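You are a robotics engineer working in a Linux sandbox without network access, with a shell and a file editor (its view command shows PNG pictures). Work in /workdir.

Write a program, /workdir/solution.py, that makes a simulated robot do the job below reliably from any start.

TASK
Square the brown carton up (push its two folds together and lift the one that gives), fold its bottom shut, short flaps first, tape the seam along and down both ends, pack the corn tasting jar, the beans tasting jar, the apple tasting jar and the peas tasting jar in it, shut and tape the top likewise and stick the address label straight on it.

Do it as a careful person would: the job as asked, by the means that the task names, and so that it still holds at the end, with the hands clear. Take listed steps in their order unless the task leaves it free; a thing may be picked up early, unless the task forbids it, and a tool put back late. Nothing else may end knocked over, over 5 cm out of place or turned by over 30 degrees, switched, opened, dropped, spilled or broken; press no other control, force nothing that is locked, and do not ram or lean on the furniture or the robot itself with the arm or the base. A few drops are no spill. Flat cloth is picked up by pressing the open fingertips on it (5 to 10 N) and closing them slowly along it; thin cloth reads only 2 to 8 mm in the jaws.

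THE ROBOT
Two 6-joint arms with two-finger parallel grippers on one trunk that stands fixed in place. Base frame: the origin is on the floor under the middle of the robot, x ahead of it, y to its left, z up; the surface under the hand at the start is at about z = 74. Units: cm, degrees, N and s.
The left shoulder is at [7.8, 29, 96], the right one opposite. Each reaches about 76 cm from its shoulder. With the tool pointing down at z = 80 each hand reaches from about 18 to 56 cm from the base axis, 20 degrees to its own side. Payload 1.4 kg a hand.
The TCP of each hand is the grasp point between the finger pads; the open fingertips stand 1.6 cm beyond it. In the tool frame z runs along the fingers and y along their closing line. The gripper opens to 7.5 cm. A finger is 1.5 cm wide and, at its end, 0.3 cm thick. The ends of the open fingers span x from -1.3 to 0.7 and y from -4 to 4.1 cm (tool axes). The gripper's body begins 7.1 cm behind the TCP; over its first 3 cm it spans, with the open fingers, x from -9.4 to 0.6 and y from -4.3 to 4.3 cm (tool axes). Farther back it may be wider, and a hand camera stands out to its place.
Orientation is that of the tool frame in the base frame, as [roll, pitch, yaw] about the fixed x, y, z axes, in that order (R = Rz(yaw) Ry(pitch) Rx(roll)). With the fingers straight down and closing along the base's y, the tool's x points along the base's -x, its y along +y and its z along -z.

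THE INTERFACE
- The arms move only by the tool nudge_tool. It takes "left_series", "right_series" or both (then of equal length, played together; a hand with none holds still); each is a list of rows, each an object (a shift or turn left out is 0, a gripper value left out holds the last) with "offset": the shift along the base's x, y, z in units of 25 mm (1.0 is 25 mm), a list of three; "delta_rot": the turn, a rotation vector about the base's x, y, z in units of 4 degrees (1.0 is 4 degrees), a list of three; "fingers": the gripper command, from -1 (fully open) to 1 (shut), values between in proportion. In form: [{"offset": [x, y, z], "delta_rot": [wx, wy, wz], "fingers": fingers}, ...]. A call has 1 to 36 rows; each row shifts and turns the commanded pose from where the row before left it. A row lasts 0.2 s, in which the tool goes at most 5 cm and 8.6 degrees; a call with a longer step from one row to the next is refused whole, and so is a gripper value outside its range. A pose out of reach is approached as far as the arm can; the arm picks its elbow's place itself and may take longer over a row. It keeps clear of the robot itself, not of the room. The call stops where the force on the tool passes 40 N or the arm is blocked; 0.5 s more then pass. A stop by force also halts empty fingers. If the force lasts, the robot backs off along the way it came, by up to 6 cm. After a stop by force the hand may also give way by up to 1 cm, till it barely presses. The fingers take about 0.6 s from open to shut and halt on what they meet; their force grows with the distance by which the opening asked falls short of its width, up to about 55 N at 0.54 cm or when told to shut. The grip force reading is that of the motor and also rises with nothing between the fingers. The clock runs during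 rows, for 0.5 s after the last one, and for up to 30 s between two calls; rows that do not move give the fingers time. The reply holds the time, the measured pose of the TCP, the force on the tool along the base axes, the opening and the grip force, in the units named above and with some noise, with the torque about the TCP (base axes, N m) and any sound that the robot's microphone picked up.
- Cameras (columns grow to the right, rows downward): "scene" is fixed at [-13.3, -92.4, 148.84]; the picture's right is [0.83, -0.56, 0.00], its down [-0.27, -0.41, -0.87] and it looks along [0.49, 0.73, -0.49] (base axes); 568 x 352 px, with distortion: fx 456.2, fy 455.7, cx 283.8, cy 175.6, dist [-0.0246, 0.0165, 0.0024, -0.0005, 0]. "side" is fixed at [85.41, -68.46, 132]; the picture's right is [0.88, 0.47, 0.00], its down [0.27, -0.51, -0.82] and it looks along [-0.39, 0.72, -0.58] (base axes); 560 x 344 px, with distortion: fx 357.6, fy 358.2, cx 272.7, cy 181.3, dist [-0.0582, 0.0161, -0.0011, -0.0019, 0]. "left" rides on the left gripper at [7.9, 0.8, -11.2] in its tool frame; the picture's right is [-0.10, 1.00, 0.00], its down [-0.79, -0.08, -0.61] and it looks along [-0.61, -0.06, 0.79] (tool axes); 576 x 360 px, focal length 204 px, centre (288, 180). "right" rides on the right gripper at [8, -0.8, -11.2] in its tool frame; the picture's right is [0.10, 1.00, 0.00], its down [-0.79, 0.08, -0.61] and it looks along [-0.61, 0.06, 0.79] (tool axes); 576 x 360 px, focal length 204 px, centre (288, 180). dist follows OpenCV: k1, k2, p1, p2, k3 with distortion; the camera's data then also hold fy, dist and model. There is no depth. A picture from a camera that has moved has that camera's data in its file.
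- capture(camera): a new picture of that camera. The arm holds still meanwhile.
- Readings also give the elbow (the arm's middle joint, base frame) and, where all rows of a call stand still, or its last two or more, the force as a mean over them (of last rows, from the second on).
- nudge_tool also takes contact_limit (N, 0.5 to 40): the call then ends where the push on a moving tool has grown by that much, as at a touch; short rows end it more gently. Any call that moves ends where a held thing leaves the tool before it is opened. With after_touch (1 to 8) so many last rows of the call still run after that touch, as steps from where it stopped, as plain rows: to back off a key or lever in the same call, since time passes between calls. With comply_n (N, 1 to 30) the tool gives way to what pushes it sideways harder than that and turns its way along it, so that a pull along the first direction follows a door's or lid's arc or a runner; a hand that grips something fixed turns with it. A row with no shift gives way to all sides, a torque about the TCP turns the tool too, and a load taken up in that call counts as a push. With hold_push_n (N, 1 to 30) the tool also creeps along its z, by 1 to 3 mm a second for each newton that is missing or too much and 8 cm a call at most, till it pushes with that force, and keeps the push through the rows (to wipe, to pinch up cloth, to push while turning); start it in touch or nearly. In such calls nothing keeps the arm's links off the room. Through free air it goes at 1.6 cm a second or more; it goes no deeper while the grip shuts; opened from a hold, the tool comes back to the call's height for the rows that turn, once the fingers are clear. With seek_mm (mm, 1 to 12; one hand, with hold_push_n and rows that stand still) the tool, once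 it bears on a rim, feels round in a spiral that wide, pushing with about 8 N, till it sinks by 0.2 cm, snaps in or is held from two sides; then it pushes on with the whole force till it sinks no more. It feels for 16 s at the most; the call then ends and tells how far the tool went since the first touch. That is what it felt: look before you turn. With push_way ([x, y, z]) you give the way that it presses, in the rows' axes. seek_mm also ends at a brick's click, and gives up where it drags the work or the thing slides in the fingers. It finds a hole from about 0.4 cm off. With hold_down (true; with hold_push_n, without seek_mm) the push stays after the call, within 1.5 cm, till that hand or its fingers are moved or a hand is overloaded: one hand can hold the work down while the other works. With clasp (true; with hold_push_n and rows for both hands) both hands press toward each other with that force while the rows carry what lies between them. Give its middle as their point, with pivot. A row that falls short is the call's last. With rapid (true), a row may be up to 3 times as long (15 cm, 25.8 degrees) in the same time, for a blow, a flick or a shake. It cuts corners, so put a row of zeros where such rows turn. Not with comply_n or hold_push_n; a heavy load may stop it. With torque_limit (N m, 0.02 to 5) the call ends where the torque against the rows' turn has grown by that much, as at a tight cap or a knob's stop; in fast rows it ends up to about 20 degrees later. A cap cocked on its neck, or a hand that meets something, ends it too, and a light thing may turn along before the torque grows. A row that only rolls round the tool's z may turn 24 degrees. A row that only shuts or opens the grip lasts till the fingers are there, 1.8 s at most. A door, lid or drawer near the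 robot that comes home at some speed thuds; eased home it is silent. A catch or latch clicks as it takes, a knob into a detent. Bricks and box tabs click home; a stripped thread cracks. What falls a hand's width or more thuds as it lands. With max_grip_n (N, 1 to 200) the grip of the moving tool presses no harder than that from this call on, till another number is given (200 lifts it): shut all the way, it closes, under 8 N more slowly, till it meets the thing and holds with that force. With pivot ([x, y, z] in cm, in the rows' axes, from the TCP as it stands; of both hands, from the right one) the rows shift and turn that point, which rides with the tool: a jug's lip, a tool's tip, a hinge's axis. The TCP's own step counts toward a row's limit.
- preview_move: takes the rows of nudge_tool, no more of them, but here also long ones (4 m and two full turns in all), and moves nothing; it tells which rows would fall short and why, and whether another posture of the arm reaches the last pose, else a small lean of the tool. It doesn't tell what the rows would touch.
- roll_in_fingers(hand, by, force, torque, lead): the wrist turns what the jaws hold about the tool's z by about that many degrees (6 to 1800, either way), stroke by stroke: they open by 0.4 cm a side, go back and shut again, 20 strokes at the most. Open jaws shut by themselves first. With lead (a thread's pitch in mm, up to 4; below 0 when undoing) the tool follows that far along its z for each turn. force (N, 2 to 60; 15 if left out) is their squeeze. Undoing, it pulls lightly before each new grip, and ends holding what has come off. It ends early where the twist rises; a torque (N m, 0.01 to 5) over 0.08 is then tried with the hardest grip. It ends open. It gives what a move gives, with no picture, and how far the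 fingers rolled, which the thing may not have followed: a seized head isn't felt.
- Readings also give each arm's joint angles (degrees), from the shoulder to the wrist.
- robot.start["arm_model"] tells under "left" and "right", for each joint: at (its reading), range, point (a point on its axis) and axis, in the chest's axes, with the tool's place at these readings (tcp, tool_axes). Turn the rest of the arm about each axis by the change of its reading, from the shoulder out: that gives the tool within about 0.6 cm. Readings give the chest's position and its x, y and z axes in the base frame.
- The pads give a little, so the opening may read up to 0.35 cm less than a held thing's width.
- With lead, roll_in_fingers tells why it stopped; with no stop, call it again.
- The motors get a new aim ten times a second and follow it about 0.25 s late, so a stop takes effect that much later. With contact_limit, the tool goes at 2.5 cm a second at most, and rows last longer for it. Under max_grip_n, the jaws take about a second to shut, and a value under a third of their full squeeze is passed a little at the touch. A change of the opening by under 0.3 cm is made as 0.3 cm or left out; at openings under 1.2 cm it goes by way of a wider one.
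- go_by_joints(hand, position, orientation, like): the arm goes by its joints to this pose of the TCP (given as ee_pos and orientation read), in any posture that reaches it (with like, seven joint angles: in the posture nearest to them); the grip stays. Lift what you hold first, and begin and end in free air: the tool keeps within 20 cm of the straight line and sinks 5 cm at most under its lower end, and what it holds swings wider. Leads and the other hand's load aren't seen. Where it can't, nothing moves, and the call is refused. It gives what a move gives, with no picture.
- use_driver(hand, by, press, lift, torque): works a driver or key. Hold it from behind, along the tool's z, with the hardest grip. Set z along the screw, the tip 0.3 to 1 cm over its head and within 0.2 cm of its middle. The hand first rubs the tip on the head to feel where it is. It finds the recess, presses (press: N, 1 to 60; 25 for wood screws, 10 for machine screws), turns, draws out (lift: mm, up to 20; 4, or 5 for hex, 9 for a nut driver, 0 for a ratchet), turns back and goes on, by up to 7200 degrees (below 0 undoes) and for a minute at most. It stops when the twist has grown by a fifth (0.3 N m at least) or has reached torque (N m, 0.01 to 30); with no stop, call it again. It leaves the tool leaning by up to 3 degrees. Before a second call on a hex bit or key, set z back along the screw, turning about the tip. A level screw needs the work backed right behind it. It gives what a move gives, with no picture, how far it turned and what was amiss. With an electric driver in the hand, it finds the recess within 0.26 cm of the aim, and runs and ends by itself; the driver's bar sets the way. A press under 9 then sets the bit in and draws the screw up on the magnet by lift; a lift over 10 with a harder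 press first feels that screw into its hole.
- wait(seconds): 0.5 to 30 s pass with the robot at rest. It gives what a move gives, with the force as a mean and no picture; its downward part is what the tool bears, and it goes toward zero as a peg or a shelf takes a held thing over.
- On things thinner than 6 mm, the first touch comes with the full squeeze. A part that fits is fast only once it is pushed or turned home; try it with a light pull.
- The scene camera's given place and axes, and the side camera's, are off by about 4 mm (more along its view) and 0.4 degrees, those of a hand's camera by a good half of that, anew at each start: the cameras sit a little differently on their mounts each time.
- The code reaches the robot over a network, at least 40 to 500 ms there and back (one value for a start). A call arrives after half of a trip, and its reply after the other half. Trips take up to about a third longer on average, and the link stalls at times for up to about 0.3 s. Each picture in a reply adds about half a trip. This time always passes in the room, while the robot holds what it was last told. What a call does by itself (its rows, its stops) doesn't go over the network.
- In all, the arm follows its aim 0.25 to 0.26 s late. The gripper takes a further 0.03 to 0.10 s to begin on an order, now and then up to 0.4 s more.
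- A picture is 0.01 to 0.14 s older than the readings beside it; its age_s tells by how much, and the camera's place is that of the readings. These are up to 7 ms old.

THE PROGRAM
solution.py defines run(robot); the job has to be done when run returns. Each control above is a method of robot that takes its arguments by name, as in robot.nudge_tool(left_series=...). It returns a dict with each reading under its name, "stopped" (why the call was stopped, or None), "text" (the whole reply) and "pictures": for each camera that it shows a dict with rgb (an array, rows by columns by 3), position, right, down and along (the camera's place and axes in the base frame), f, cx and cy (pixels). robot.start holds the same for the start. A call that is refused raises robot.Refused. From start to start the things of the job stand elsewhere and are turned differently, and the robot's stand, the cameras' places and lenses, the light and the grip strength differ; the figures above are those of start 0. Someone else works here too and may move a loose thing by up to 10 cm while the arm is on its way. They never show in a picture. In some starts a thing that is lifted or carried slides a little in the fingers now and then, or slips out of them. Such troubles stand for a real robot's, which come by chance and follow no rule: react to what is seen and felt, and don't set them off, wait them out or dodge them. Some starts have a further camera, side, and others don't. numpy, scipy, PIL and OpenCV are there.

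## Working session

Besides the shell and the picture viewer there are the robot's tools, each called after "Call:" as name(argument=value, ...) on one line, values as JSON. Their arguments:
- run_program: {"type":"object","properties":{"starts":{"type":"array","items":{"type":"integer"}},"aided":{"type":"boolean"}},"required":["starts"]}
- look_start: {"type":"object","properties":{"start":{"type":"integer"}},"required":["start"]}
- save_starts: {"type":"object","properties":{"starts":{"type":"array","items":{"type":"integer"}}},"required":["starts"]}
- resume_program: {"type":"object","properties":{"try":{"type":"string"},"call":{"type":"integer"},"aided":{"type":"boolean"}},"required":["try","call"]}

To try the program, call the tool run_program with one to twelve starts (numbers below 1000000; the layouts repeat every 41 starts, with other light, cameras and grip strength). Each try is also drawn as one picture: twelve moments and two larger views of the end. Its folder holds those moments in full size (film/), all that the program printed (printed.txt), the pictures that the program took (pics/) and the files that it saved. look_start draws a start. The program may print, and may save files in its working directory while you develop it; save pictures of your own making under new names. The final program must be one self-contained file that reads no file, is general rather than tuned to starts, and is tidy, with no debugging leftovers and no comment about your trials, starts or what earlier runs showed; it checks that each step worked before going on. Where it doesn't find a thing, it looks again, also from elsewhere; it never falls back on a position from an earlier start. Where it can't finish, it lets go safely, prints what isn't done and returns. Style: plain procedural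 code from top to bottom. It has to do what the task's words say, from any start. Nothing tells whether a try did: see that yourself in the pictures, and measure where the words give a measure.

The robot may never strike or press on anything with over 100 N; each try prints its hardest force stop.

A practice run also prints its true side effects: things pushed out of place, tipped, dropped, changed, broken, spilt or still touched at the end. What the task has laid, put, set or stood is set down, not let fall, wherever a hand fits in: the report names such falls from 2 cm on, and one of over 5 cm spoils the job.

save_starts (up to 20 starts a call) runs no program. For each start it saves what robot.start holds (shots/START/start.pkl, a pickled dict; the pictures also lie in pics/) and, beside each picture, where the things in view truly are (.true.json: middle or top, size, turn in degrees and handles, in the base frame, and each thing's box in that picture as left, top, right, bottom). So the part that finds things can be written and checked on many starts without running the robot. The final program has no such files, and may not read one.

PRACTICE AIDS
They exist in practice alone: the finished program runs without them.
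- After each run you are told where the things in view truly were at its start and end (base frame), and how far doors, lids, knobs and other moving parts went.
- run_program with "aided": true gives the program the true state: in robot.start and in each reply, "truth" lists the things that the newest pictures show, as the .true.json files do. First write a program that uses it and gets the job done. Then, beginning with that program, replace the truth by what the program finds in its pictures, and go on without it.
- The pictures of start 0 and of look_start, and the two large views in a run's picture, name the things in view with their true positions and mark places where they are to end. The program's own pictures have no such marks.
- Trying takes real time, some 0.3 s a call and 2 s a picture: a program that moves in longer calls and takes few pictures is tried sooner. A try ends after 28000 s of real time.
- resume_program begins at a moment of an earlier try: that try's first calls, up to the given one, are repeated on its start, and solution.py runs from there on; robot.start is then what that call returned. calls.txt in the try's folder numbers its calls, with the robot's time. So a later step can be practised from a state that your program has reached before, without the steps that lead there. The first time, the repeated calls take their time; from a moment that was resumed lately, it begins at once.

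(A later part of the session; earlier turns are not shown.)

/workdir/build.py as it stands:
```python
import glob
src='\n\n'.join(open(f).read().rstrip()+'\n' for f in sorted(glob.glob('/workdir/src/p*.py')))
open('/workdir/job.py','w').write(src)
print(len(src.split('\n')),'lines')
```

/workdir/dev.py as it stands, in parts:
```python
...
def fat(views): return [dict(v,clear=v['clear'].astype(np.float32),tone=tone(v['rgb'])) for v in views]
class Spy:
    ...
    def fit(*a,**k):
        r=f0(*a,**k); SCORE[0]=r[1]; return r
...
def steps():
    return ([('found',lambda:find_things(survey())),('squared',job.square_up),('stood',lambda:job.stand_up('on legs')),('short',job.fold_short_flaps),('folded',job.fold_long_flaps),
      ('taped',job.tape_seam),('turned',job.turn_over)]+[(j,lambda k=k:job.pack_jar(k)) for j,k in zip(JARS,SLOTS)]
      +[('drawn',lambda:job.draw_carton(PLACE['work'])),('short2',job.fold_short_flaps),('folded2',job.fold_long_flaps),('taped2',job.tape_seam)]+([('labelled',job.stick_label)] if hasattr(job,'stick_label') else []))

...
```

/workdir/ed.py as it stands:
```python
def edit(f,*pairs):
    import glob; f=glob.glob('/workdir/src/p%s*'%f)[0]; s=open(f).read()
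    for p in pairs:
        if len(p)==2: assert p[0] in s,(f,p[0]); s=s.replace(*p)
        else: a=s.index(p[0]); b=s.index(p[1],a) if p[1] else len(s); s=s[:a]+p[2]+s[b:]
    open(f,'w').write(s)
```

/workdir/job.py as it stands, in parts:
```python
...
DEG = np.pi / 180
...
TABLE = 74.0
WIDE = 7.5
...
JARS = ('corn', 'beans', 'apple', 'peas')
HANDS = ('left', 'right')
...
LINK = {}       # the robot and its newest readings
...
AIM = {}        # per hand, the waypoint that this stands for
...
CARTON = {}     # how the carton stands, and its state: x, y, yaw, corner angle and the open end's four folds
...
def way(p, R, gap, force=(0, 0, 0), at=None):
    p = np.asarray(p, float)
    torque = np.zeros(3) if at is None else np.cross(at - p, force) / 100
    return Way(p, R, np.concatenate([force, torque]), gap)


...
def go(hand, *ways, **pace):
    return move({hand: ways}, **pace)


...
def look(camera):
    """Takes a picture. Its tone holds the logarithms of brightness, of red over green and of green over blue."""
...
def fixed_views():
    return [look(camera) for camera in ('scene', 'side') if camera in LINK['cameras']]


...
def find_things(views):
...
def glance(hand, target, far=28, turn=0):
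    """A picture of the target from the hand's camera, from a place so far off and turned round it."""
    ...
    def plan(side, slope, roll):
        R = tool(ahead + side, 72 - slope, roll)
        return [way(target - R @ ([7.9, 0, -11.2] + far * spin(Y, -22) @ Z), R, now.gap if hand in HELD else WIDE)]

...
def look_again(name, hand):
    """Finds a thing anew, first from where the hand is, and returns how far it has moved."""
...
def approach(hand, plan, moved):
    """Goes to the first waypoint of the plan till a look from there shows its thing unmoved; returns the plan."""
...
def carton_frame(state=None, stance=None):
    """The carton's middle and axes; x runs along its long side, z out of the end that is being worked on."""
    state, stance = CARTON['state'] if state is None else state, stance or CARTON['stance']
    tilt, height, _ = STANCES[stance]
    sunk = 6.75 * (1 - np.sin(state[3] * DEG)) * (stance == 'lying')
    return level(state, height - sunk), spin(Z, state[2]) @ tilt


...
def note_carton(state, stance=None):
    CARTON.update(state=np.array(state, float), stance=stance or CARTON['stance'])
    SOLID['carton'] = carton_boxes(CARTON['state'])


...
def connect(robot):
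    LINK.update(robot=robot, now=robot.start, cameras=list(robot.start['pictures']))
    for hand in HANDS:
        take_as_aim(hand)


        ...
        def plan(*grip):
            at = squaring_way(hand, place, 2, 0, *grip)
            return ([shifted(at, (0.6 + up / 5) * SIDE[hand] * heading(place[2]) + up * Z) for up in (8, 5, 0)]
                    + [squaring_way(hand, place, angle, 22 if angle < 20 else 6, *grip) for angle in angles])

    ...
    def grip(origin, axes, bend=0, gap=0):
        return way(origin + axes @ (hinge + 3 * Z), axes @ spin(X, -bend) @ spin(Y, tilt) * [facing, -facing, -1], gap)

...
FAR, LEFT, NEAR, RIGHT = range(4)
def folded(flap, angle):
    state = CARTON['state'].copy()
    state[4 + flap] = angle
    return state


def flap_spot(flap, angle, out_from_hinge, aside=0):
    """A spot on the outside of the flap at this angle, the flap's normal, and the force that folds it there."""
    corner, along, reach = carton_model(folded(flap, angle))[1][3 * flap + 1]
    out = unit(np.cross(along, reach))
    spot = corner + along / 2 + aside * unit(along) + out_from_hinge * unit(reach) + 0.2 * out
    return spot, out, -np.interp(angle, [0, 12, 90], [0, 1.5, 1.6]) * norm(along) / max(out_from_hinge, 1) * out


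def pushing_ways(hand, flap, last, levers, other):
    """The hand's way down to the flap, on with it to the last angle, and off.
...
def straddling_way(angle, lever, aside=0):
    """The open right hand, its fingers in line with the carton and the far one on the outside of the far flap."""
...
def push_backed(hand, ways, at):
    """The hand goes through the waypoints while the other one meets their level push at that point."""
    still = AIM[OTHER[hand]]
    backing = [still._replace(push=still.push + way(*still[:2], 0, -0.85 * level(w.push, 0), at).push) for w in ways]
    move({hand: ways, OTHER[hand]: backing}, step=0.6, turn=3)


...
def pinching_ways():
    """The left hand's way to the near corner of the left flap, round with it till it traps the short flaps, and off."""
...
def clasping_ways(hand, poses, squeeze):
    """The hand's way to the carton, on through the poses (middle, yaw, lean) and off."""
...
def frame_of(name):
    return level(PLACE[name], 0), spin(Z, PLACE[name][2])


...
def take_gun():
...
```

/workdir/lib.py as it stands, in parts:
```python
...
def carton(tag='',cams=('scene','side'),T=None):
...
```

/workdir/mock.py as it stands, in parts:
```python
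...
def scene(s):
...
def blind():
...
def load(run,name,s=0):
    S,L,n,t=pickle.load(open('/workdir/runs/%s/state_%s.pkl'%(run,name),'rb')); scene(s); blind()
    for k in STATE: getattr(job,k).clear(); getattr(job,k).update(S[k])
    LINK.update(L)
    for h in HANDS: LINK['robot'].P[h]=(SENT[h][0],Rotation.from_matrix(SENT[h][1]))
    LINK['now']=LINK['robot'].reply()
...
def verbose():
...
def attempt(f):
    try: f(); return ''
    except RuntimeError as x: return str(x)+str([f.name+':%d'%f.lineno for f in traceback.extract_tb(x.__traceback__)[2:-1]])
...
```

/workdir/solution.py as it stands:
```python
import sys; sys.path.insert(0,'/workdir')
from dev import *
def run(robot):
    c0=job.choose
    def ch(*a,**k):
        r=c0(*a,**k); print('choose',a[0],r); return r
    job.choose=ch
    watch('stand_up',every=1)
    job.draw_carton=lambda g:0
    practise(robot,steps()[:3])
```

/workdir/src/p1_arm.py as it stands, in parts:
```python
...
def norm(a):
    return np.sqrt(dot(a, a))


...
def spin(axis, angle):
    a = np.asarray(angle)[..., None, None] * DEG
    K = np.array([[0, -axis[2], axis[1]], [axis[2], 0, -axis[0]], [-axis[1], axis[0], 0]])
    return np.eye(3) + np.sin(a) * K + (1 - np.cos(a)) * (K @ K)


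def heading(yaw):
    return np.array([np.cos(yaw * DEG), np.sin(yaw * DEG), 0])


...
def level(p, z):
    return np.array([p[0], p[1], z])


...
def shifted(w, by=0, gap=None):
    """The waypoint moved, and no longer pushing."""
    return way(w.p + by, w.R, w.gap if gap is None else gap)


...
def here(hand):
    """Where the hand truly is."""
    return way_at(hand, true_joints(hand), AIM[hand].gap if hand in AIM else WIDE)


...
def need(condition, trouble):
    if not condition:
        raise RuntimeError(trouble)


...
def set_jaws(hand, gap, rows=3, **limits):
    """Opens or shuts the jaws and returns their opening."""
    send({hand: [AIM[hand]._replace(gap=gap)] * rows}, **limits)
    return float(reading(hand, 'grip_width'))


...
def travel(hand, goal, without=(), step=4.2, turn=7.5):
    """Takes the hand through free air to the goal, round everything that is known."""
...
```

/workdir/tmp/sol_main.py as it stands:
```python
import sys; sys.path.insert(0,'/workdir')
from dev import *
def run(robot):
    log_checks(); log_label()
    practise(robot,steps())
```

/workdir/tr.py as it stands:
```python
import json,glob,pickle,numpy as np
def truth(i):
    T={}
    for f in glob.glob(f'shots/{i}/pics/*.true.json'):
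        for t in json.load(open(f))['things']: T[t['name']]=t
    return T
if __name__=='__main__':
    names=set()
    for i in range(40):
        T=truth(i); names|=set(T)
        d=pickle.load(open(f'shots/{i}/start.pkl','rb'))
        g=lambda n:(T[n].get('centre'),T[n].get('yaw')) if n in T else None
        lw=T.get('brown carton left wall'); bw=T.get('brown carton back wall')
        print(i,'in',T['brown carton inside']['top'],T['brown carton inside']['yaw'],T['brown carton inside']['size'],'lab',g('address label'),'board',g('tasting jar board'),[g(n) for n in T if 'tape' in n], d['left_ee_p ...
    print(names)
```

View /workdir/tmp/a.png

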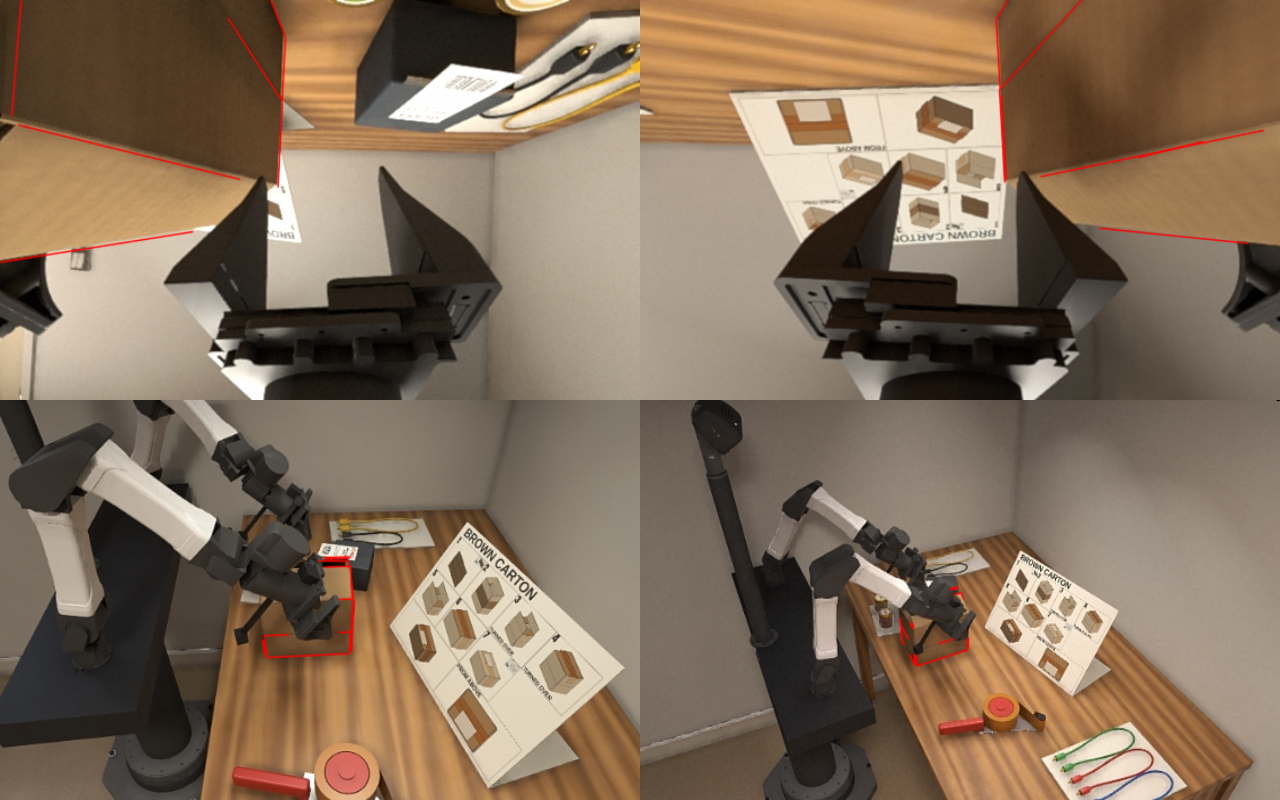

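```bash
cd /workdir && cat > tmp/e.py <<'E'
from ed import edit
edit(4,("np.interp(red, [-0.9, -0.45, -0.1], [0, 1, -0.5]) * (light > -0.4),","np.interp(red, [-0.6, -0.4, -0.17, -0.05], [0, 1, 1, -0.5]) * (light > -0.4),"),
("    turns = (0, 180) if kind == 'flat carton' else (0,)\n","    turns = {'flat carton': (0, 180), 'gun': (-9, 0, 9)}.get(kind, (0,))\n"),
("        if moved() < 1.5:","        if moved(hand) < 1.5:"),
("def see_carton(","def connect(",'''def see_carton(hand, loose=1.0, folds=6, views=None):
    """Measures the carton, which may be loose cm and its folds so many degrees off; returns how far it has moved.

    If the views leave doubt, the hand, unless that is None, looks again from elsewhere.
    """
    before = CARTON['state']
    spread = np.r_[loose, loose, 4 * loose, 2 + 2 * loose, np.broadcast_to(folds, 4)]
    views = views or [glance(hand, carton_frame()[0])] + fixed_views()
    for turn, yaws in ((20, [0]), (-40, [0, -28, 28]), (50, [0, -28, 28, -60, 60]), (None, [0, -15, 15, -45, 45, 90])):
        state, score = fit(views, carton_model, before, spread)
        if score < 0.38:
            starts = [before + np.r_[r * heading(a) + yaw * Z, np.zeros(5)]
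                      for r, step in ((0, 360), (4.5, 60), (9, 36)) for a in range(0, 360, step) for yaw in yaws]
            rough = [fit(views, carton_model, start, np.r_[2, 2, 10, 3, spread[4:]], (1, 0.3)) for start in starts]
            other = fit(views, carton_model, max(rough, key=lambda result: result[1])[0], spread)
            state, score = other if other[1] > score + 0.03 else (state, score)
        if score > (0.37 if hand and turn == 20 else 0.33 if hand else 0.26):
            note_carton(state)
            return norm(state[:2] - before[:2]) + abs(state[2] - before[2]) / 6
        need(hand and turn, 'the carton is not as it should be')
        views = [glance(hand, carton_frame()[0], 32, turn)] + fixed_views() + views[:1]


def see_from_here(hand, folds=6):
    return see_carton(hand, 0.7, folds, [look(camera) for camera in HANDS] + fixed_views())


'''))
edit(5,("    go('left', shifted(AIM['left'], -0.7 * ex + Z), shifted(AIM['left'], -2.2 * ex + 8 * Z), step=2)\n",
"    go('left', shifted(here('left'), -1.2 * ex + 0.3 * Z), step=0.4)\n    go('left', shifted(AIM['left'], -ex + 8 * Z), step=2)\n"),
("    for raised in np.linspace(pitch, 78, 4):","    down = grip(",'''    for raised in np.linspace(pitch - SAG, 70, 4):
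        height = TABLE + 3 + (deep - hinge[2]) * np.sin(raised * DEG) + hinge[1] * np.cos(raised * DEG)
        ways.append(grip(level(origin + (place - origin) * nearer * raised / 70, height), axes @ spin(X, -raised), SAG))
'''),
("shifted(down, 2.5 * Z), down,","shifted(down, 4.5 * Z), down,"),
("def standing_ways(","SAG = 10        # by so much the carton hangs back from the flap that it is lifted by\n\n\ndef standing_ways("),
("CARTON['stance'])[0],\n                        lambda: see_carton('right', 0.7, 3, [look('right')] + fixed_views()))","CARTON['stance'])[0], see_from_here)"))
edit(6,("def see_from_here(","def push_backed(",""),
("def fold_short_flaps(","def pinching_ways(",'''def crease_far_flap():
    """The right hand folds the far flap, which springs half way back, while the left one backs the carton."""
    ahead = heading(CARTON['state'][2])
    far = [straddling_way(angle, 5.7) for angle in np.linspace(CARTON['state'][4 + FAR], 97, 9)]
    backing = pushing_ways('left', NEAR, 0, (0.8, 0.8), far)
    travel('left', backing[0])
    go('left', *backing[1:3], step=1)
    travel('right', shifted(far[0], 1.3 * ahead + 2 * Z))
    go('right', shifted(far[0], 1.3 * ahead), step=1)
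    push_backed('right', far, backing[2].p)
    go('right', *[shifted(w, 0.5 * Z) for w in far[:3:-1]], shifted(far[1], 2.5 * ahead), step=1)
    note_carton(folded(FAR, 50))
    go('left', backing[0], step=1)


def fold_short_flaps():
    """The far flap, held down, keeps the carton square while the near one is folded; then the right hand holds both."""
    for _ in range(4):
        if CARTON['state'][4 + FAR] < 35:
            crease_far_flap()
        see_from_here('right', [10, 3, 10, 3])
        held = [shifted(straddling_way(angle, 2.5)) for angle in (35, 60, 75)] + [straddling_way(92, 2.5)]
        both = [shifted(straddling_way(angle, 5.7, -3.3)) for angle in (20, 50, 65, 80, 94)]
        near = pushing_ways('left', NEAR, 84, (5.8, 3), [held[-1], both[-1]])
        travel('right', shifted(held[0], 4 * Z))
        go('right', *held, step=0.6, turn=3)
        travel('left', near[0])
        push_backed('left', near[1:-1], flap_spot(FAR, 92, 2.5)[0])
        down = here('left').p[2] - AIM['left'].p[2] < 1.5
        go('right', *held[2::-1], shifted(held[0], 4 * Z), step=1)
        if down:
            go('right', *both[:-1], way(*both[-1][:2], WIDE, -6.5 * Z), step=0.6, turn=3)
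        go('left', shifted(near[-2], Z), near[-1], step=0.8)
        if down and here('right').p[2] - AIM['right'].p[2] < 1.5:
            note_carton(np.r_[CARTON['state'][:4], 92, CARTON['state'][5], 92, CARTON['state'][7]])
            return
        go('right', both[0], step=1)
        note_carton(folded(NEAR, 30))
    need(False, 'the short flaps do not go down')


'''))
edit(7,("    for _ in range(4):\n        for hand in HANDS:\n            travel(hand, clasping","    for part, step, turn",'''    for _ in range(4):
        for hand in HANDS:
            travel(hand, clasping_ways(hand, plan(), squeeze)[0])
        if see_from_here('right', 4) < 1:
            break
    ways = {hand: clasping_ways(hand, plan(), squeeze) for hand in HANDS}
    travel('right', ways['right'][0])
'''),
("see_carton('right', 1.2, 4, [look(hand) for hand in HANDS] + fixed_views())","see_carton('right', 1.2, 4)"))
edit(8,("def take_gun(","    origin, axes = frame_of('gun')\n    balls",'''def take_gun():
    for _ in range(3):
        above, at = approach('right', gun_grip, lambda hand: look_again('gun', hand))
        go('right', shifted(at, 2.2 * Z), step=1)
        if norm(here('right').p - AIM['right'].p) < 0.9:
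            go('right', at, step=0.5)
            if 1.4 < set_jaws('right', 0, 5, max_grip_n=200) < 3:
                break
            set_jaws('right', at.gap)
        go('right', above, step=1.5)
    else:
        need(False, 'the tape gun is not gripped')
'''),("    see_from_here(2)\n","    see_from_here(None, 2)\n"))
edit(9,("lambda: look_again(jar, hand))","lambda _: look_again(jar, hand))"))
edit('a',("lambda: look_again('label', 'left'))","lambda hand: look_again('label', hand))"))
E
./py tmp/e.py && python3 build.py && cat > tmp/t11.py <<'E'
from mock import *
blind(); L=verbose(); job.seam_is_taped=lambda:True; job.fit=lambda *a:(0,1); job.see_label=lambda v,m,y,*a:(level(m,y),1)
def bad(): return [l[:50] for l in dict.fromkeys(L) if l[0]=='!' and 'r sp2' not in l or l[0]!='!' and float(re.split('[):]',l)[-1])<0.1]
upto=int(sys.argv[1])
for s in map(int,sys.argv[2:]):
    scene(s); o=[]; t=time.time()
    for n,f in steps()[1:upto]:
        L.clear(); LINK['robot'].stop=1.9 if 'taped' in n else 5.1 if n in JARS else .3
        e=attempt(f)
        if bad() or e: o+=[n.upper(),*bad(),e]
        if e: break
    print(s,'%ds'%(time.time()-t),*o,flush=True)
E
(./py tmp/t11.py 5 $(seq 0 2 39) > tmp/o1 2>&1 & ./py tmp/t11.py 5 $(seq 1 2 39) > tmp/o2 2>&1; wait); cat tmp/o1 tmp/o2 | sort -n | cut -c1-260
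```

```text
2077 lines
0 8s
1 10s SQUARED r(24,25)-2.7 r(24,25)-2.9 r(24,25)-0.9 r(24,25)-0.5 r(12,25)-0.6 r(24,25)-4.2 r(24,25)-5.6 r(24,25)-0.2 l(-12,27)-0.1 r(24,25)-3.6 r(24,25)-1.5 r(12,25)-0.2 r(12,25)-0.8 r(24,25)-8.4 r(24,25)-2.6 l(-24,27)-0.5 r(24,25)-2.8 r(24,25)-3.5 r(24,25)-6
2 6s
3 6s SQUARED l(0,27)-0.4 r(-12,1,0,35,0.4)0.0 
4 7s SQUARED r(0,25)-1.8 r(0,25)-1.9 r(0,25)-1.1 r(12,25)-1.3 r(12,25)-1.8 r(12,25)-0.8 r(24,25)-0.3 l(24,27)0.0 
5 7s SQUARED l(24,33)-0.8 
6 10s SQUARED l(0,27)-1.1 r(-24,25)-0.1 l(0,27)-1.2 l(0,27)-0.8 r(-24,25)-0.7 l(0,27)-0.7 l(12,27)-1.6 l(12,27)-0.4 l(0,27)-2.2 l(12,27)-0.6 l(12,27)-0.1 l(0,27)-1.4 l(24,27)-1.1 l(12,27)-1.4 l(12,27)-1.1 l(0,27)-1.7 l(12,27)-1.9 l(0,27)-2.3 l(-12,27)-0.6 l(12
7 6s SQUARED l(12,27)-0.0 
8 6s SQUARED r(24,25)-0.0 
9 6s
10 7s SQUARED l(24,27)-18.1 l(24,27)-3.6 l(24,27)-6.5 l(24,27)-2.5 l(24,27)-4.8 l(24,27)-0.6 l(24,27)-5.5 l(24,27)-7.7 l(24,27)-0.5 l(24,27)-1.9 l(24,27)-1.5 l(24,27)-4.5 l(24,27)-6.1 
11 6s
12 5s
13 8s SQUARED r(0,1,180,35,0.4)-0.5 r(0,1,180,35,0.4)-0.4 r(0,1,180,35,0.4)-0.9 r(0,1,180,35,0.4)0.0 r(24,1,180,35,0.4)-1.2 r(0,1,180,35,0.4)-0.8 l(24,27)-0.4 
14 10s SQUARED r(24,25)-2.2 r(12,25)-3.0 r(24,25)-1.8 r(0,25)-2.2 r(12,25)-1.3 r(24,25)-1.4 r(0,25)-3.4 r(24,25)-0.1 r(24,25)-0.6 r(0,25)-1.9 r(24,25)-0.9 r(0,25)-2.6 r(0,25)-3.2 r(24,25)0.0 r(0,25)-2.8 r(0,25)-2.1 r(24,25)-2.6 r(0,25)-3.0 r(0,25)-3.1 r(12,25)
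15 11s SQUARED r(24,25)-0.9 r(24,25)-1.5 r(24,25)-0.5 r(12,25)-1.8 r(12,25)-1.3 r(12,25)-1.1 r(24,25)-2.2 r(24,25)-1.2 r(24,25)-0.7 r(24,25)-1.8 r(24,25)-4.8 r(24,25)-4.0 r(12,25)-2.1 r(12,25)-0.1 r(12,25)-1.5 r(24,25)-2.0 r(0,25)-3.3 r(24,25)-3.2 r(0,25)-1.8 
16 7s SQUARED l(24,27)-0.2 l(12,27)0.0 r(0,25)-0.2 r(-12,25)-0.4 l(12,27)-0.5 l(24,27)-0.6 
17 6s
18 6s
19 28s SQUARED r(0,25)-1.5 r(0,25)-1.8 r(12,25)-1.3 r(24,25)-0.9 r(0,25)-0.3 r(0,25)-1.4 l(24,27)-0.2 r(0,25)-0.1 r(24,25)-0.7 r(0,1,180,35,0.4)-0.4 l(24,27)-0.5 r(-24,1,0,35,0.4)-0.2 r(0,25)-1.0 r(-12,1,0,35,0.4)-0.6 l(12,27)-0.6 r(0,1,180,35,0.4)-0.5 r(0,1,1
20 7s SQUARED r(24,25)-10.5 r(24,25)-5.5 r(24,25)-4.3 r(24,25)-3.2 r(24,25)-10.6 
21 20s SQUARED l(24,27)-11.7 l(24,27)-12.2 l(24,27)-13.9 l(24,27)-14.8 l(24,27)-16.5 l(24,33)-4.4 l(24,33)-6.4 l(24,33)-7.0 l(24,27)-9.5 l(24,27)-10.5 l(24,33)-8.9 l(24,27)-11.3 l(24,27)-13.2 l(24,27)-1.9 l(24,33)-2.5 l(24,33)-3.9 l(24,33)-5.1 l(24,27)-7.8 l(2
22 15s SQUARED l(12,27)-0.7 l(12,27)-0.8 l(12,27)-1.1 l(12,27)-0.6 l(24,27)0.0 l(12,27)-0.9 l(0,27)-1.2 l(12,27)-1.6 l(12,33)-1.9 l(12,27)-0.2 r(0,25)-0.9 l(12,27)-1.7 l(0,27)-0.7 l(0,27)-1.0 r(0,25)-0.8 l(0,27)0.0 r(0,25)-1.5 l(0,27)-1.1 r(24,25)-0.3 r(0,25)-
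23 8s
24 7s SQUARED r(24,25)-9.4 r(24,25)-7.1 r(24,25)-6.5 r(24,25)-1.2 r(24,25)-0.5 r(24,25)-7.8 r(24,25)-2.2 r(24,25)-6.0 l(24,27)-0.3 r(24,25)-4.0 
25 8s SQUARED r(24,25)-0.9 r(24,25)-0.5 r(12,25)-0.7 l(12,27)-0.2 r(12,25)-2.0 r(24,25)-1.2 r(12,25)-1.3 l(0,27)-0.9 l(12,27)-0.3 r(24,25)-2.2 l(0,27)-0.1 r(12,25)-0.3 r(24,25)-7.1 l(0,27)-0.7 r(24,25)-6.5 l(12,27)-1.0 
26 6s
27 6s
28 6s SQUARED l(24,27)-0.2 l(24,27)-0.5 
29 7s SQUARED l(0,27)-0.7 l(0,27)-0.2 l(0,27)-0.5 l(12,27)-0.7 l(0,27)-1.3 
30 7s SQUARED l(-24,27)-0.1 
31 7s SQUARED l(24,27)-0.5 l(24,27)-1.5 l(24,27)-0.2 l(24,33)-1.0 l(12,27)-0.6 l(24,27)-3.7 l(24,27)-4.5 l(24,27)-2.9 l(12,27)-0.1 l(12,27)-1.0 l(24,27)-5.5 l(24,27)-0.6 
32 6s SQUARED l(12,27)-0.0 
33 10s SQUARED l(24,27)-0.8 l(12,27)-0.9 l(12,27)-1.2 l(24,27)-1.8 l(12,27)-1.1 l(24,33)-0.8 l(24,27)-2.3 l(12,27)-0.6 l(24,33)-0.4 l(24,33)-0.5 l(24,27)-2.9 
34 12s SQUARED l(0,33)-4.3 r(24,25)-26.6 r(24,25)-12.9 r(24,25)-11.7 r(24,25)-14.1 r(24,25)-10.6 r(24,25)-10.0 r(24,25)-8.7 r(24,25)-11.3 r(24,25)-7.6 r(24,25)-9.5 r(24,25)-7.1 r(24,25)-8.2 r(24,25)-5.8 r(24,25)-6.8 r(24,25)-8.4 r(24,25)-9.7 r(24,25)-6.6 r(24,
35 7s SQUARED r(24,25)-3.1 
36 9s SQUARED l(0,27)-10.1 r(24,25)-41.9 r(24,25)-5.1 r(24,25)-5.0 r(24,25)-5.3 r(24,25)-5.6 r(24,25)-2.0 r(24,25)-1.9 r(24,25)-2.1 r(24,25)-6.0 r(24,25)-2.5 
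37 13s SQUARED l(24,33)-1.6 l(24,27)-1.5 l(24,33)-3.5 l(12,27)-1.8 l(24,33)-5.1 l(24,27)-0.4 l(24,27)-0.2 r(24,25)0.0 l(0,27)-2.0 l(12,27)-0.9 r(24,25)-1.2 l(24,33)-2.5 l(0,27)-1.1 l(24,27)-13.2 l(12,27)-1.0 l(0,27)-0.7 r(12,25)-0.6 l(0,27)-1.8 l(24,27)-0.3 l(
38 8s SQUARED l(0,27)-0.7 l(24,27)-0.5 l(12,27)-0.0 l(12,27)-0.3 l(0,27)-0.3 l(12,27)-1.0 l(0,27)-0.6 r(12,25)-0.3 l(12,27)-0.6 l(0,27)-0.9 
39 8s SQUARED r(24,25)-3.2 
```

```bash
cd /workdir && python3 - <<'E'
s=open('tmp/t11.py').read()
s=s.replace("upto=","""def quiet(name):
    f=getattr(job,name)
    def g(*a):
        n=len(L); r=f(*a); del L[n:]; return r
    setattr(job,name,g)
for n in ('squaring_place','tipping_plan','label_grips'): quiet(n)
upto=""")
open('tmp/t11.py','w').write(s)
E
cat tmp/o1 tmp/o2 | sort -n | grep -E "STOOD|SHORT|FOLDED" | sed -E 's/SQUARED[^A-Z]*//' | cut -c1-200
```

```text
(no output)
```

```bash
cd /workdir && cat > tmp/q.py <<'E'
from replay import *
from tr import truth
for s in (77,41,75):
    scene(s%41); T=dict(PLACE); views,wood=pickle.load(open('tmp/sv_%d.pkl'%s,'rb')); views=fat(views); LINK['cameras']=sorted({v['camera'] for v in views})
    for k in FAULT: FAULT[k]=0*FAULT[k]
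    print(s,attempt(lambda:find_things(views)),*[(n[:4],(PLACE[n]-T[n])[:2 if n in JARS else 3].round(1)) for n in T])
E
./py tmp/q.py | sed 's/array//g; s/  */ /g'; cp tmp/sol_main.py solution.py
```

```text
77 ('flat', ([ 0.5, -0.3, -0.5])) ('boar', ([ 0.3, -0.1, -0.1])) ('labe', ([ 0.5, -0.3, -0.7])) ('corn', ([ 0.5, -0.3])) ('bean', ([ 0.3, -0.3])) ('appl', ([0.5, 0. ])) ('peas', ([ 0.3, -1. ])) ('gun', ([ 0.1, -0.9, -0.2])) ('corn', ([ 0.2, -2.4, 2.2]))
41 ('flat', ([-0.2, 0.2, -0.3])) ('boar', ([-0.3, 0.3, -0.2])) ('labe', ([0. , 0.4, 0.7])) ('corn', ([-0.3, 0.2])) ('bean', ([-0.1, 0.4])) ('appl', ([-0.2, 0.3])) ('peas', ([-0.1, 0.3])) ('gun', ([-0. , 0.8, 2.2])) ('corn', ([ 0.8, 1.3, -0.2]))
75 ('flat', ([-0.3, 0.1, -0.6])) ('boar', ([ -0.4, 0.4, 179.5])) ('labe', ([-0.3, 0.3, -0. ])) ('corn', ([-0.3, 0.3])) ('bean', ([-0.4, 0.3])) ('appl', ([-0.3, 0.3])) ('peas', ([-0.3, 0.4])) ('gun', ([-0.3, 0.2, 1.8])) ('corn', ([ 3.1, 1. , -4. ]))
```

Call:
run_program(starts=[41,44,60,62,75,77,42,46,47,51,52,78], aided=true)

```text
start 41: the program ran to its end; ended at 269 s after 137 calls; force stops 0; side effects: gift right bottom is still touched; gift front bottom is still touched; picture: runs/117_start41/film.png
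truly, at the start (base frame, cm): brown carton middle [53.9, -12.5, 74.2], turned -87.0 degrees; corn tasting jar middle [47.7, 7.6, 77.9], turned 75.0 degrees; brown carton inside top [49.9, -12.7, 81.1], turned -87.0 degrees; beans tasting jar middle [50.0, 16.2, 77.9], turned 75.0 degrees; apple tasting jar middle [39.4, 9.8, 77.9], turned 75.0 degrees; peas tasting jar middle [41.7, 18.5, 77.9], turned 75.0 degrees; address label middle [60.7, 15.8, 81.5], turned -85.0 degrees; tasting jar board middle [44.7, 13.0, 74.4], turned 75.0 degrees; brown carton left bottom flap middle [46.2, -10.1, 74.8], turned to 0.0 degrees (shut 90.0, open 0.0); brown carton front bottom flap middle [45.9, -12.9, 74.2], turned to 0.0 degrees (shut 90.0, open 0.0); brown carton back bottom flap middle [46.5, -26.3, 75.0], turned to 0.0 degrees (shut 90.0, open 0.0); label feeder middle [64.0, 16.1, 77.7], turned -85.0 degrees; brown carton left wall middle [53.8, -9.7, 74.8], turned to 2.0 degrees (shut 90.0, open 0.0); brown carton back wall middle [54.5, -26.0, 75.0], turned to 178.0 degrees (shut 90.0, open 0.0); black hose plug middle [64.4, 29.9, 75.6], turned -37.0 degrees; black hose plug middle [64.4, 33.7, 75.6], turned 36.0 degrees
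truly, at the end (base frame, cm): brown carton middle [51.5, -12.1, 85.4], turned 112.0 degrees; corn tasting jar middle [47.7, 7.6, 77.9], turned 75.0 degrees; brown carton inside top [45.1, -14.7, 89.4], turned 112.0 degrees; beans tasting jar middle [50.0, 16.2, 77.9], turned 75.0 degrees; apple tasting jar middle [39.4, 9.8, 77.9], turned 75.0 degrees; peas tasting jar middle [41.7, 18.5, 77.9], turned 75.0 degrees; address label middle [60.7, 15.8, 81.5], turned -85.0 degrees; brown carton right bottom flap middle [41.2, -5.1, 93.0], turned to -0.9 degrees (shut 90.0, open 0.0); brown carton back bottom flap middle [38.2, -16.1, 93.4], turned to -0.2 degrees (shut 90.0, open 0.0); brown carton back wall middle [38.2, -16.1, 85.4], turned to 95.3 degrees (shut 90.0, open 0.0); brown carton left bottom flap middle [47.6, -20.2, 91.3], turned to 60.0 degrees (shut 90.0, open 0.0); brown carton front bottom flap middle [51.7, -12.0, 93.4], turned to -4.0 degrees (shut 90.0, open 0.0); brown carton right wall middle [41.2, -5.1, 85.4], turned to 84.7 degrees (shut 90.0, open 0.0); brown carton left wall middle [48.5, -23.1, 85.4], turned to 84.7 degrees (shut 90.0, open 0.0); brown carton back top flap middle [38.2, -16.1, 77.4], turned to -0.3 degrees (shut 90.0, open 0.0); brown carton right top flap middle [41.2, -5.1, 77.8], turned to 0.0 degrees (shut 90.0, open 0.0)
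truly, parts that move: brown carton left bottom flap turns from 90 (shut) to 0 (open) degrees: 0 at the start, -0.1 to 102.9 on the way, 60 at the end; brown carton front bottom flap turns from 90 (shut) to 0 (open) degrees: 0 at the start, -4.9 to 0 on the way, -4 at the end; brown carton back bottom flap turns from 90 (shut) to 0 (open) degrees: 0 at the start, -8.7 to 0 on the way, -0.2 at the end; brown carton left wall turns from 90 (shut) to 0 (open) degrees: 2 at the start, 2 to 135 on the way, 84.7 at the end; brown carton back wall turns from 90 (shut) to 0 (open) degrees: 178 at the start, 45 to 178 on the way, 95.3 at the end; brown carton back top flap turns from 90 (shut) to 0 (open) degrees: 0 at the start, -0.4 to 0.8 on the way, -0.3 at the end; brown carton left top flap turns from 90 (shut) to 0 (open) degrees: 0 at the start, 0 to 0 on the way, -0 at the end; brown carton front top flap turns from 90 (shut) to 0 (open) degrees: 0 at the start, 0 to 1.4 on the way, 1 at the end
FAILED folded n133 RuntimeError('a long flap is not gripped') fold_long_flaps:1482

start 44: the program ran to its end; ended at 270 s after 143 calls; force stops 0; side effects: gift right bottom is still touched; gift front bottom is still touched; picture: runs/117_start44/film.png
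truly, at the start (base frame, cm): brown carton middle [34.7, -16.3, 74.2], turned -67.0 degrees; corn tasting jar middle [38.3, 6.5, 77.9], turned 91.0 degrees; brown carton inside top [31.0, -17.9, 81.1], turned -67.0 degrees; beans tasting jar middle [38.1, 15.5, 77.9], turned 91.0 degrees; apple tasting jar middle [29.7, 6.4, 77.9], turned 91.0 degrees; peas tasting jar middle [29.5, 15.4, 77.9], turned 91.0 degrees; address label middle [49.4, 12.1, 81.5], turned -108.0 degrees; brown carton left wall middle [33.6, -13.8, 74.8], turned to 2.0 degrees (shut 90.0, open 0.0); brown carton left bottom flap middle [26.6, -16.7, 74.8], turned to 0.0 degrees (shut 90.0, open 0.0); brown carton front bottom flap middle [27.3, -19.4, 74.2], turned to 0.0 degrees (shut 90.0, open 0.0); brown carton left top flap middle [40.7, -10.9, 74.8], turned to 0.0 degrees (shut 90.0, open 0.0); brown carton front top flap middle [42.1, -13.3, 74.2], turned to 0.0 degrees (shut 90.0, open 0.0); tasting jar board middle [33.9, 10.9, 74.4], turned 91.0 degrees; brown carton back wall middle [39.9, -28.8, 75.0], turned to 178.0 degrees (shut 90.0, open 0.0); brown carton back bottom flap middle [32.5, -31.9, 75.0], turned to 0.0 degrees (shut 90.0, open 0.0); brown carton back top flap middle [47.3, -25.7, 75.0], turned to 0.0 degrees (shut 90.0, open 0.0)
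truly, at the end (base frame, cm): brown carton middle [51.6, -15.5, 85.4], turned 115.0 degrees; corn tasting jar middle [38.3, 6.5, 77.9], turned 91.0 degrees; brown carton inside top [45.3, -18.4, 89.4], turned 115.0 degrees; beans tasting jar middle [38.1, 15.5, 77.9], turned 91.0 degrees; apple tasting jar middle [29.7, 6.4, 77.9], turned 91.0 degrees; peas tasting jar middle [29.5, 15.4, 77.9], turned 91.0 degrees; address label middle [49.4, 12.1, 81.5], turned -108.0 degrees; brown carton right bottom flap middle [41.0, -9.3, 93.0], turned to -0.1 degrees (shut 90.0, open 0.0); brown carton back bottom flap middle [38.3, -20.7, 93.4], turned to -6.0 degrees (shut 90.0, open 0.0); brown carton back wall middle [38.7, -20.6, 85.4], turned to 93.9 degrees (shut 90.0, open 0.0); brown carton left bottom flap middle [48.2, -24.1, 91.4], turned to 58.6 degrees (shut 90.0, open 0.0); brown carton front bottom flap middle [51.6, -15.5, 93.4], turned to -1.1 degrees (shut 90.0, open 0.0); brown carton right wall middle [41.0, -9.3, 85.4], turned to 86.1 degrees (shut 90.0, open 0.0); brown carton left wall middle [49.2, -26.8, 85.4], turned to 86.1 degrees (shut 90.0, open 0.0); brown carton back top flap middle [38.7, -20.6, 77.4], turned to 0.7 degrees (shut 90.0, open 0.0); brown carton right top flap middle [41.0, -9.3, 77.8], turned to 0.0 degrees (shut 90.0, open 0.0)
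truly, parts that move: brown carton left wall turns from 90 (shut) to 0 (open) degrees: 2 at the start, 2 to 135 on the way, 86.1 at the end; brown carton left bottom flap turns from 90 (shut) to 0 (open) degrees: 0 at the start, -0.1 to 100.9 on the way, 58.6 at the end; brown carton front bottom flap turns from 90 (shut) to 0 (open) degrees: 0 at the start, -1.1 to 0.1 on the way, -1.1 at the end; brown carton left top flap turns from 90 (shut) to 0 (open) degrees: 0 at the start, 0 to 0.4 on the way, 0.4 at the end; brown carton front top flap turns from 90 (shut) to 0 (open) degrees: 0 at the start, 0 to 1.7 on the way, 1 at the end; brown carton back wall turns from 90 (shut) to 0 (open) degrees: 178 at the start, 45 to 178 on the way, 93.9 at the end; brown carton back bottom flap turns from 90 (shut) to 0 (open) degrees: 0 at the start, -18.8 to 0 on the way, -6 at the end; brown carton back top flap turns from 90 (shut) to 0 (open) degrees: 0 at the start, -0.5 to 0.8 on the way, 0.7 at the end
FAILED folded n139 RuntimeError('a long flap is not gripped') fold_long_flaps:1482

start 60: the program ran to its end; ended at 185 s after 96 calls; force stops 0; side effects: none; picture: runs/117_start60/film.png
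truly, at the start (base frame, cm): brown carton middle [38.2, -24.7, 74.2], turned -99.0 degrees; corn tasting jar middle [27.3, 8.1, 77.9], turned 7.0 degrees; brown carton inside top [34.2, -24.1, 81.1], turned -99.0 degrees; beans tasting jar middle [36.3, 9.2, 77.9], turned 7.0 degrees; apple tasting jar middle [26.3, 16.6, 77.9], turned 7.0 degrees; peas tasting jar middle [35.2, 17.8, 77.9], turned 7.0 degrees; address label middle [47.4, -0.9, 81.5], turned -83.0 degrees; tasting jar board middle [31.3, 12.9, 74.4], turned 7.0 degrees; brown carton left bottom flap middle [31.1, -20.7, 74.8], turned to 0.0 degrees (shut 90.0, open 0.0); brown carton left wall middle [38.6, -22.0, 74.8], turned to 2.0 degrees (shut 90.0, open 0.0); brown carton front bottom flap middle [30.3, -23.4, 74.2], turned to 0.0 degrees (shut 90.0, open 0.0); brown carton left top flap middle [46.1, -23.3, 74.8], turned to 0.0 degrees (shut 90.0, open 0.0); brown carton front top flap middle [46.1, -26.0, 74.2], turned to 0.0 degrees (shut 90.0, open 0.0); label feeder middle [50.7, -0.5, 77.7], turned -83.0 degrees; brown carton back bottom flap middle [28.0, -36.7, 75.0], turned to 0.0 degrees (shut 90.0, open 0.0); brown carton back wall middle [35.9, -38.0, 75.0], turned to 178.0 degrees (shut 90.0, open 0.0)
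truly, at the end (base frame, cm): brown carton middle [36.3, -27.2, 74.2], turned -97.0 degrees; corn tasting jar middle [27.3, 8.1, 77.9], turned 7.0 degrees; beans tasting jar middle [36.3, 9.2, 77.9], turned 7.0 degrees; apple tasting jar middle [26.3, 16.6, 77.9], turned 7.0 degrees; peas tasting jar middle [35.2, 17.8, 77.9], turned 7.0 degrees; address label middle [47.4, -0.9, 81.5], turned -83.0 degrees; brown carton back bottom flap middle [28.4, -25.7, 88.0], turned to 0.0 degrees (shut 90.0, open 0.0); brown carton back wall middle [36.4, -26.6, 88.0], turned to 87.9 degrees (shut 90.0, open 0.0); brown carton right bottom flap middle [27.6, -35.6, 81.1], turned to -0.0 degrees (shut 90.0, open 0.0); brown carton left bottom flap middle [29.9, -16.4, 81.1], turned to -0.0 degrees (shut 90.0, open 0.0); brown carton front bottom flap middle [28.4, -26.2, 74.2], turned to 0.0 degrees (shut 90.0, open 0.0); brown carton right wall middle [35.2, -36.5, 81.1], turned to 92.1 degrees (shut 90.0, open 0.0); brown carton left wall middle [37.5, -17.3, 81.1], turned to 92.1 degrees (shut 90.0, open 0.0); brown carton back top flap middle [44.3, -27.6, 88.0], turned to 0.0 degrees (shut 90.0, open 0.0); brown carton right top flap middle [42.8, -37.4, 81.1], turned to -0.0 degrees (shut 90.0, open 0.0); brown carton left top flap middle [45.1, -18.2, 81.1], turned to -0.0 degrees (shut 90.0, open 0.0)
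truly, parts that move: brown carton left bottom flap turns from 90 (shut) to 0 (open) degrees: 0 at the start, 0 to 0 on the way, -0 at the end; brown carton left wall turns from 90 (shut) to 0 (open) degrees: 2 at the start, 2 to 135 on the way, 92.1 at the end; brown carton front bottom flap turns from 90 (shut) to 0 (open) degrees: 0 at the start, 0 to 0 on the way, 0 at the end; brown carton left top flap turns from 90 (shut) to 0 (open) degrees: 0 at the start, 0 to 0 on the way, -0 at the end; brown carton front top flap turns from 90 (shut) to 0 (open) degrees: 0 at the start, 0 to 0 on the way, 0 at the end; brown carton back bottom flap turns from 90 (shut) to 0 (open) degrees: 0 at the start, 0 to 0 on the way, 0 at the end; brown carton back wall turns from 90 (shut) to 0 (open) degrees: 178 at the start, 45 to 178 on the way, 87.9 at the end; brown carton right bottom flap turns from 90 (shut) to 0 (open) degrees: -0 at the start, -0 to -0 on the way, -0 at the end
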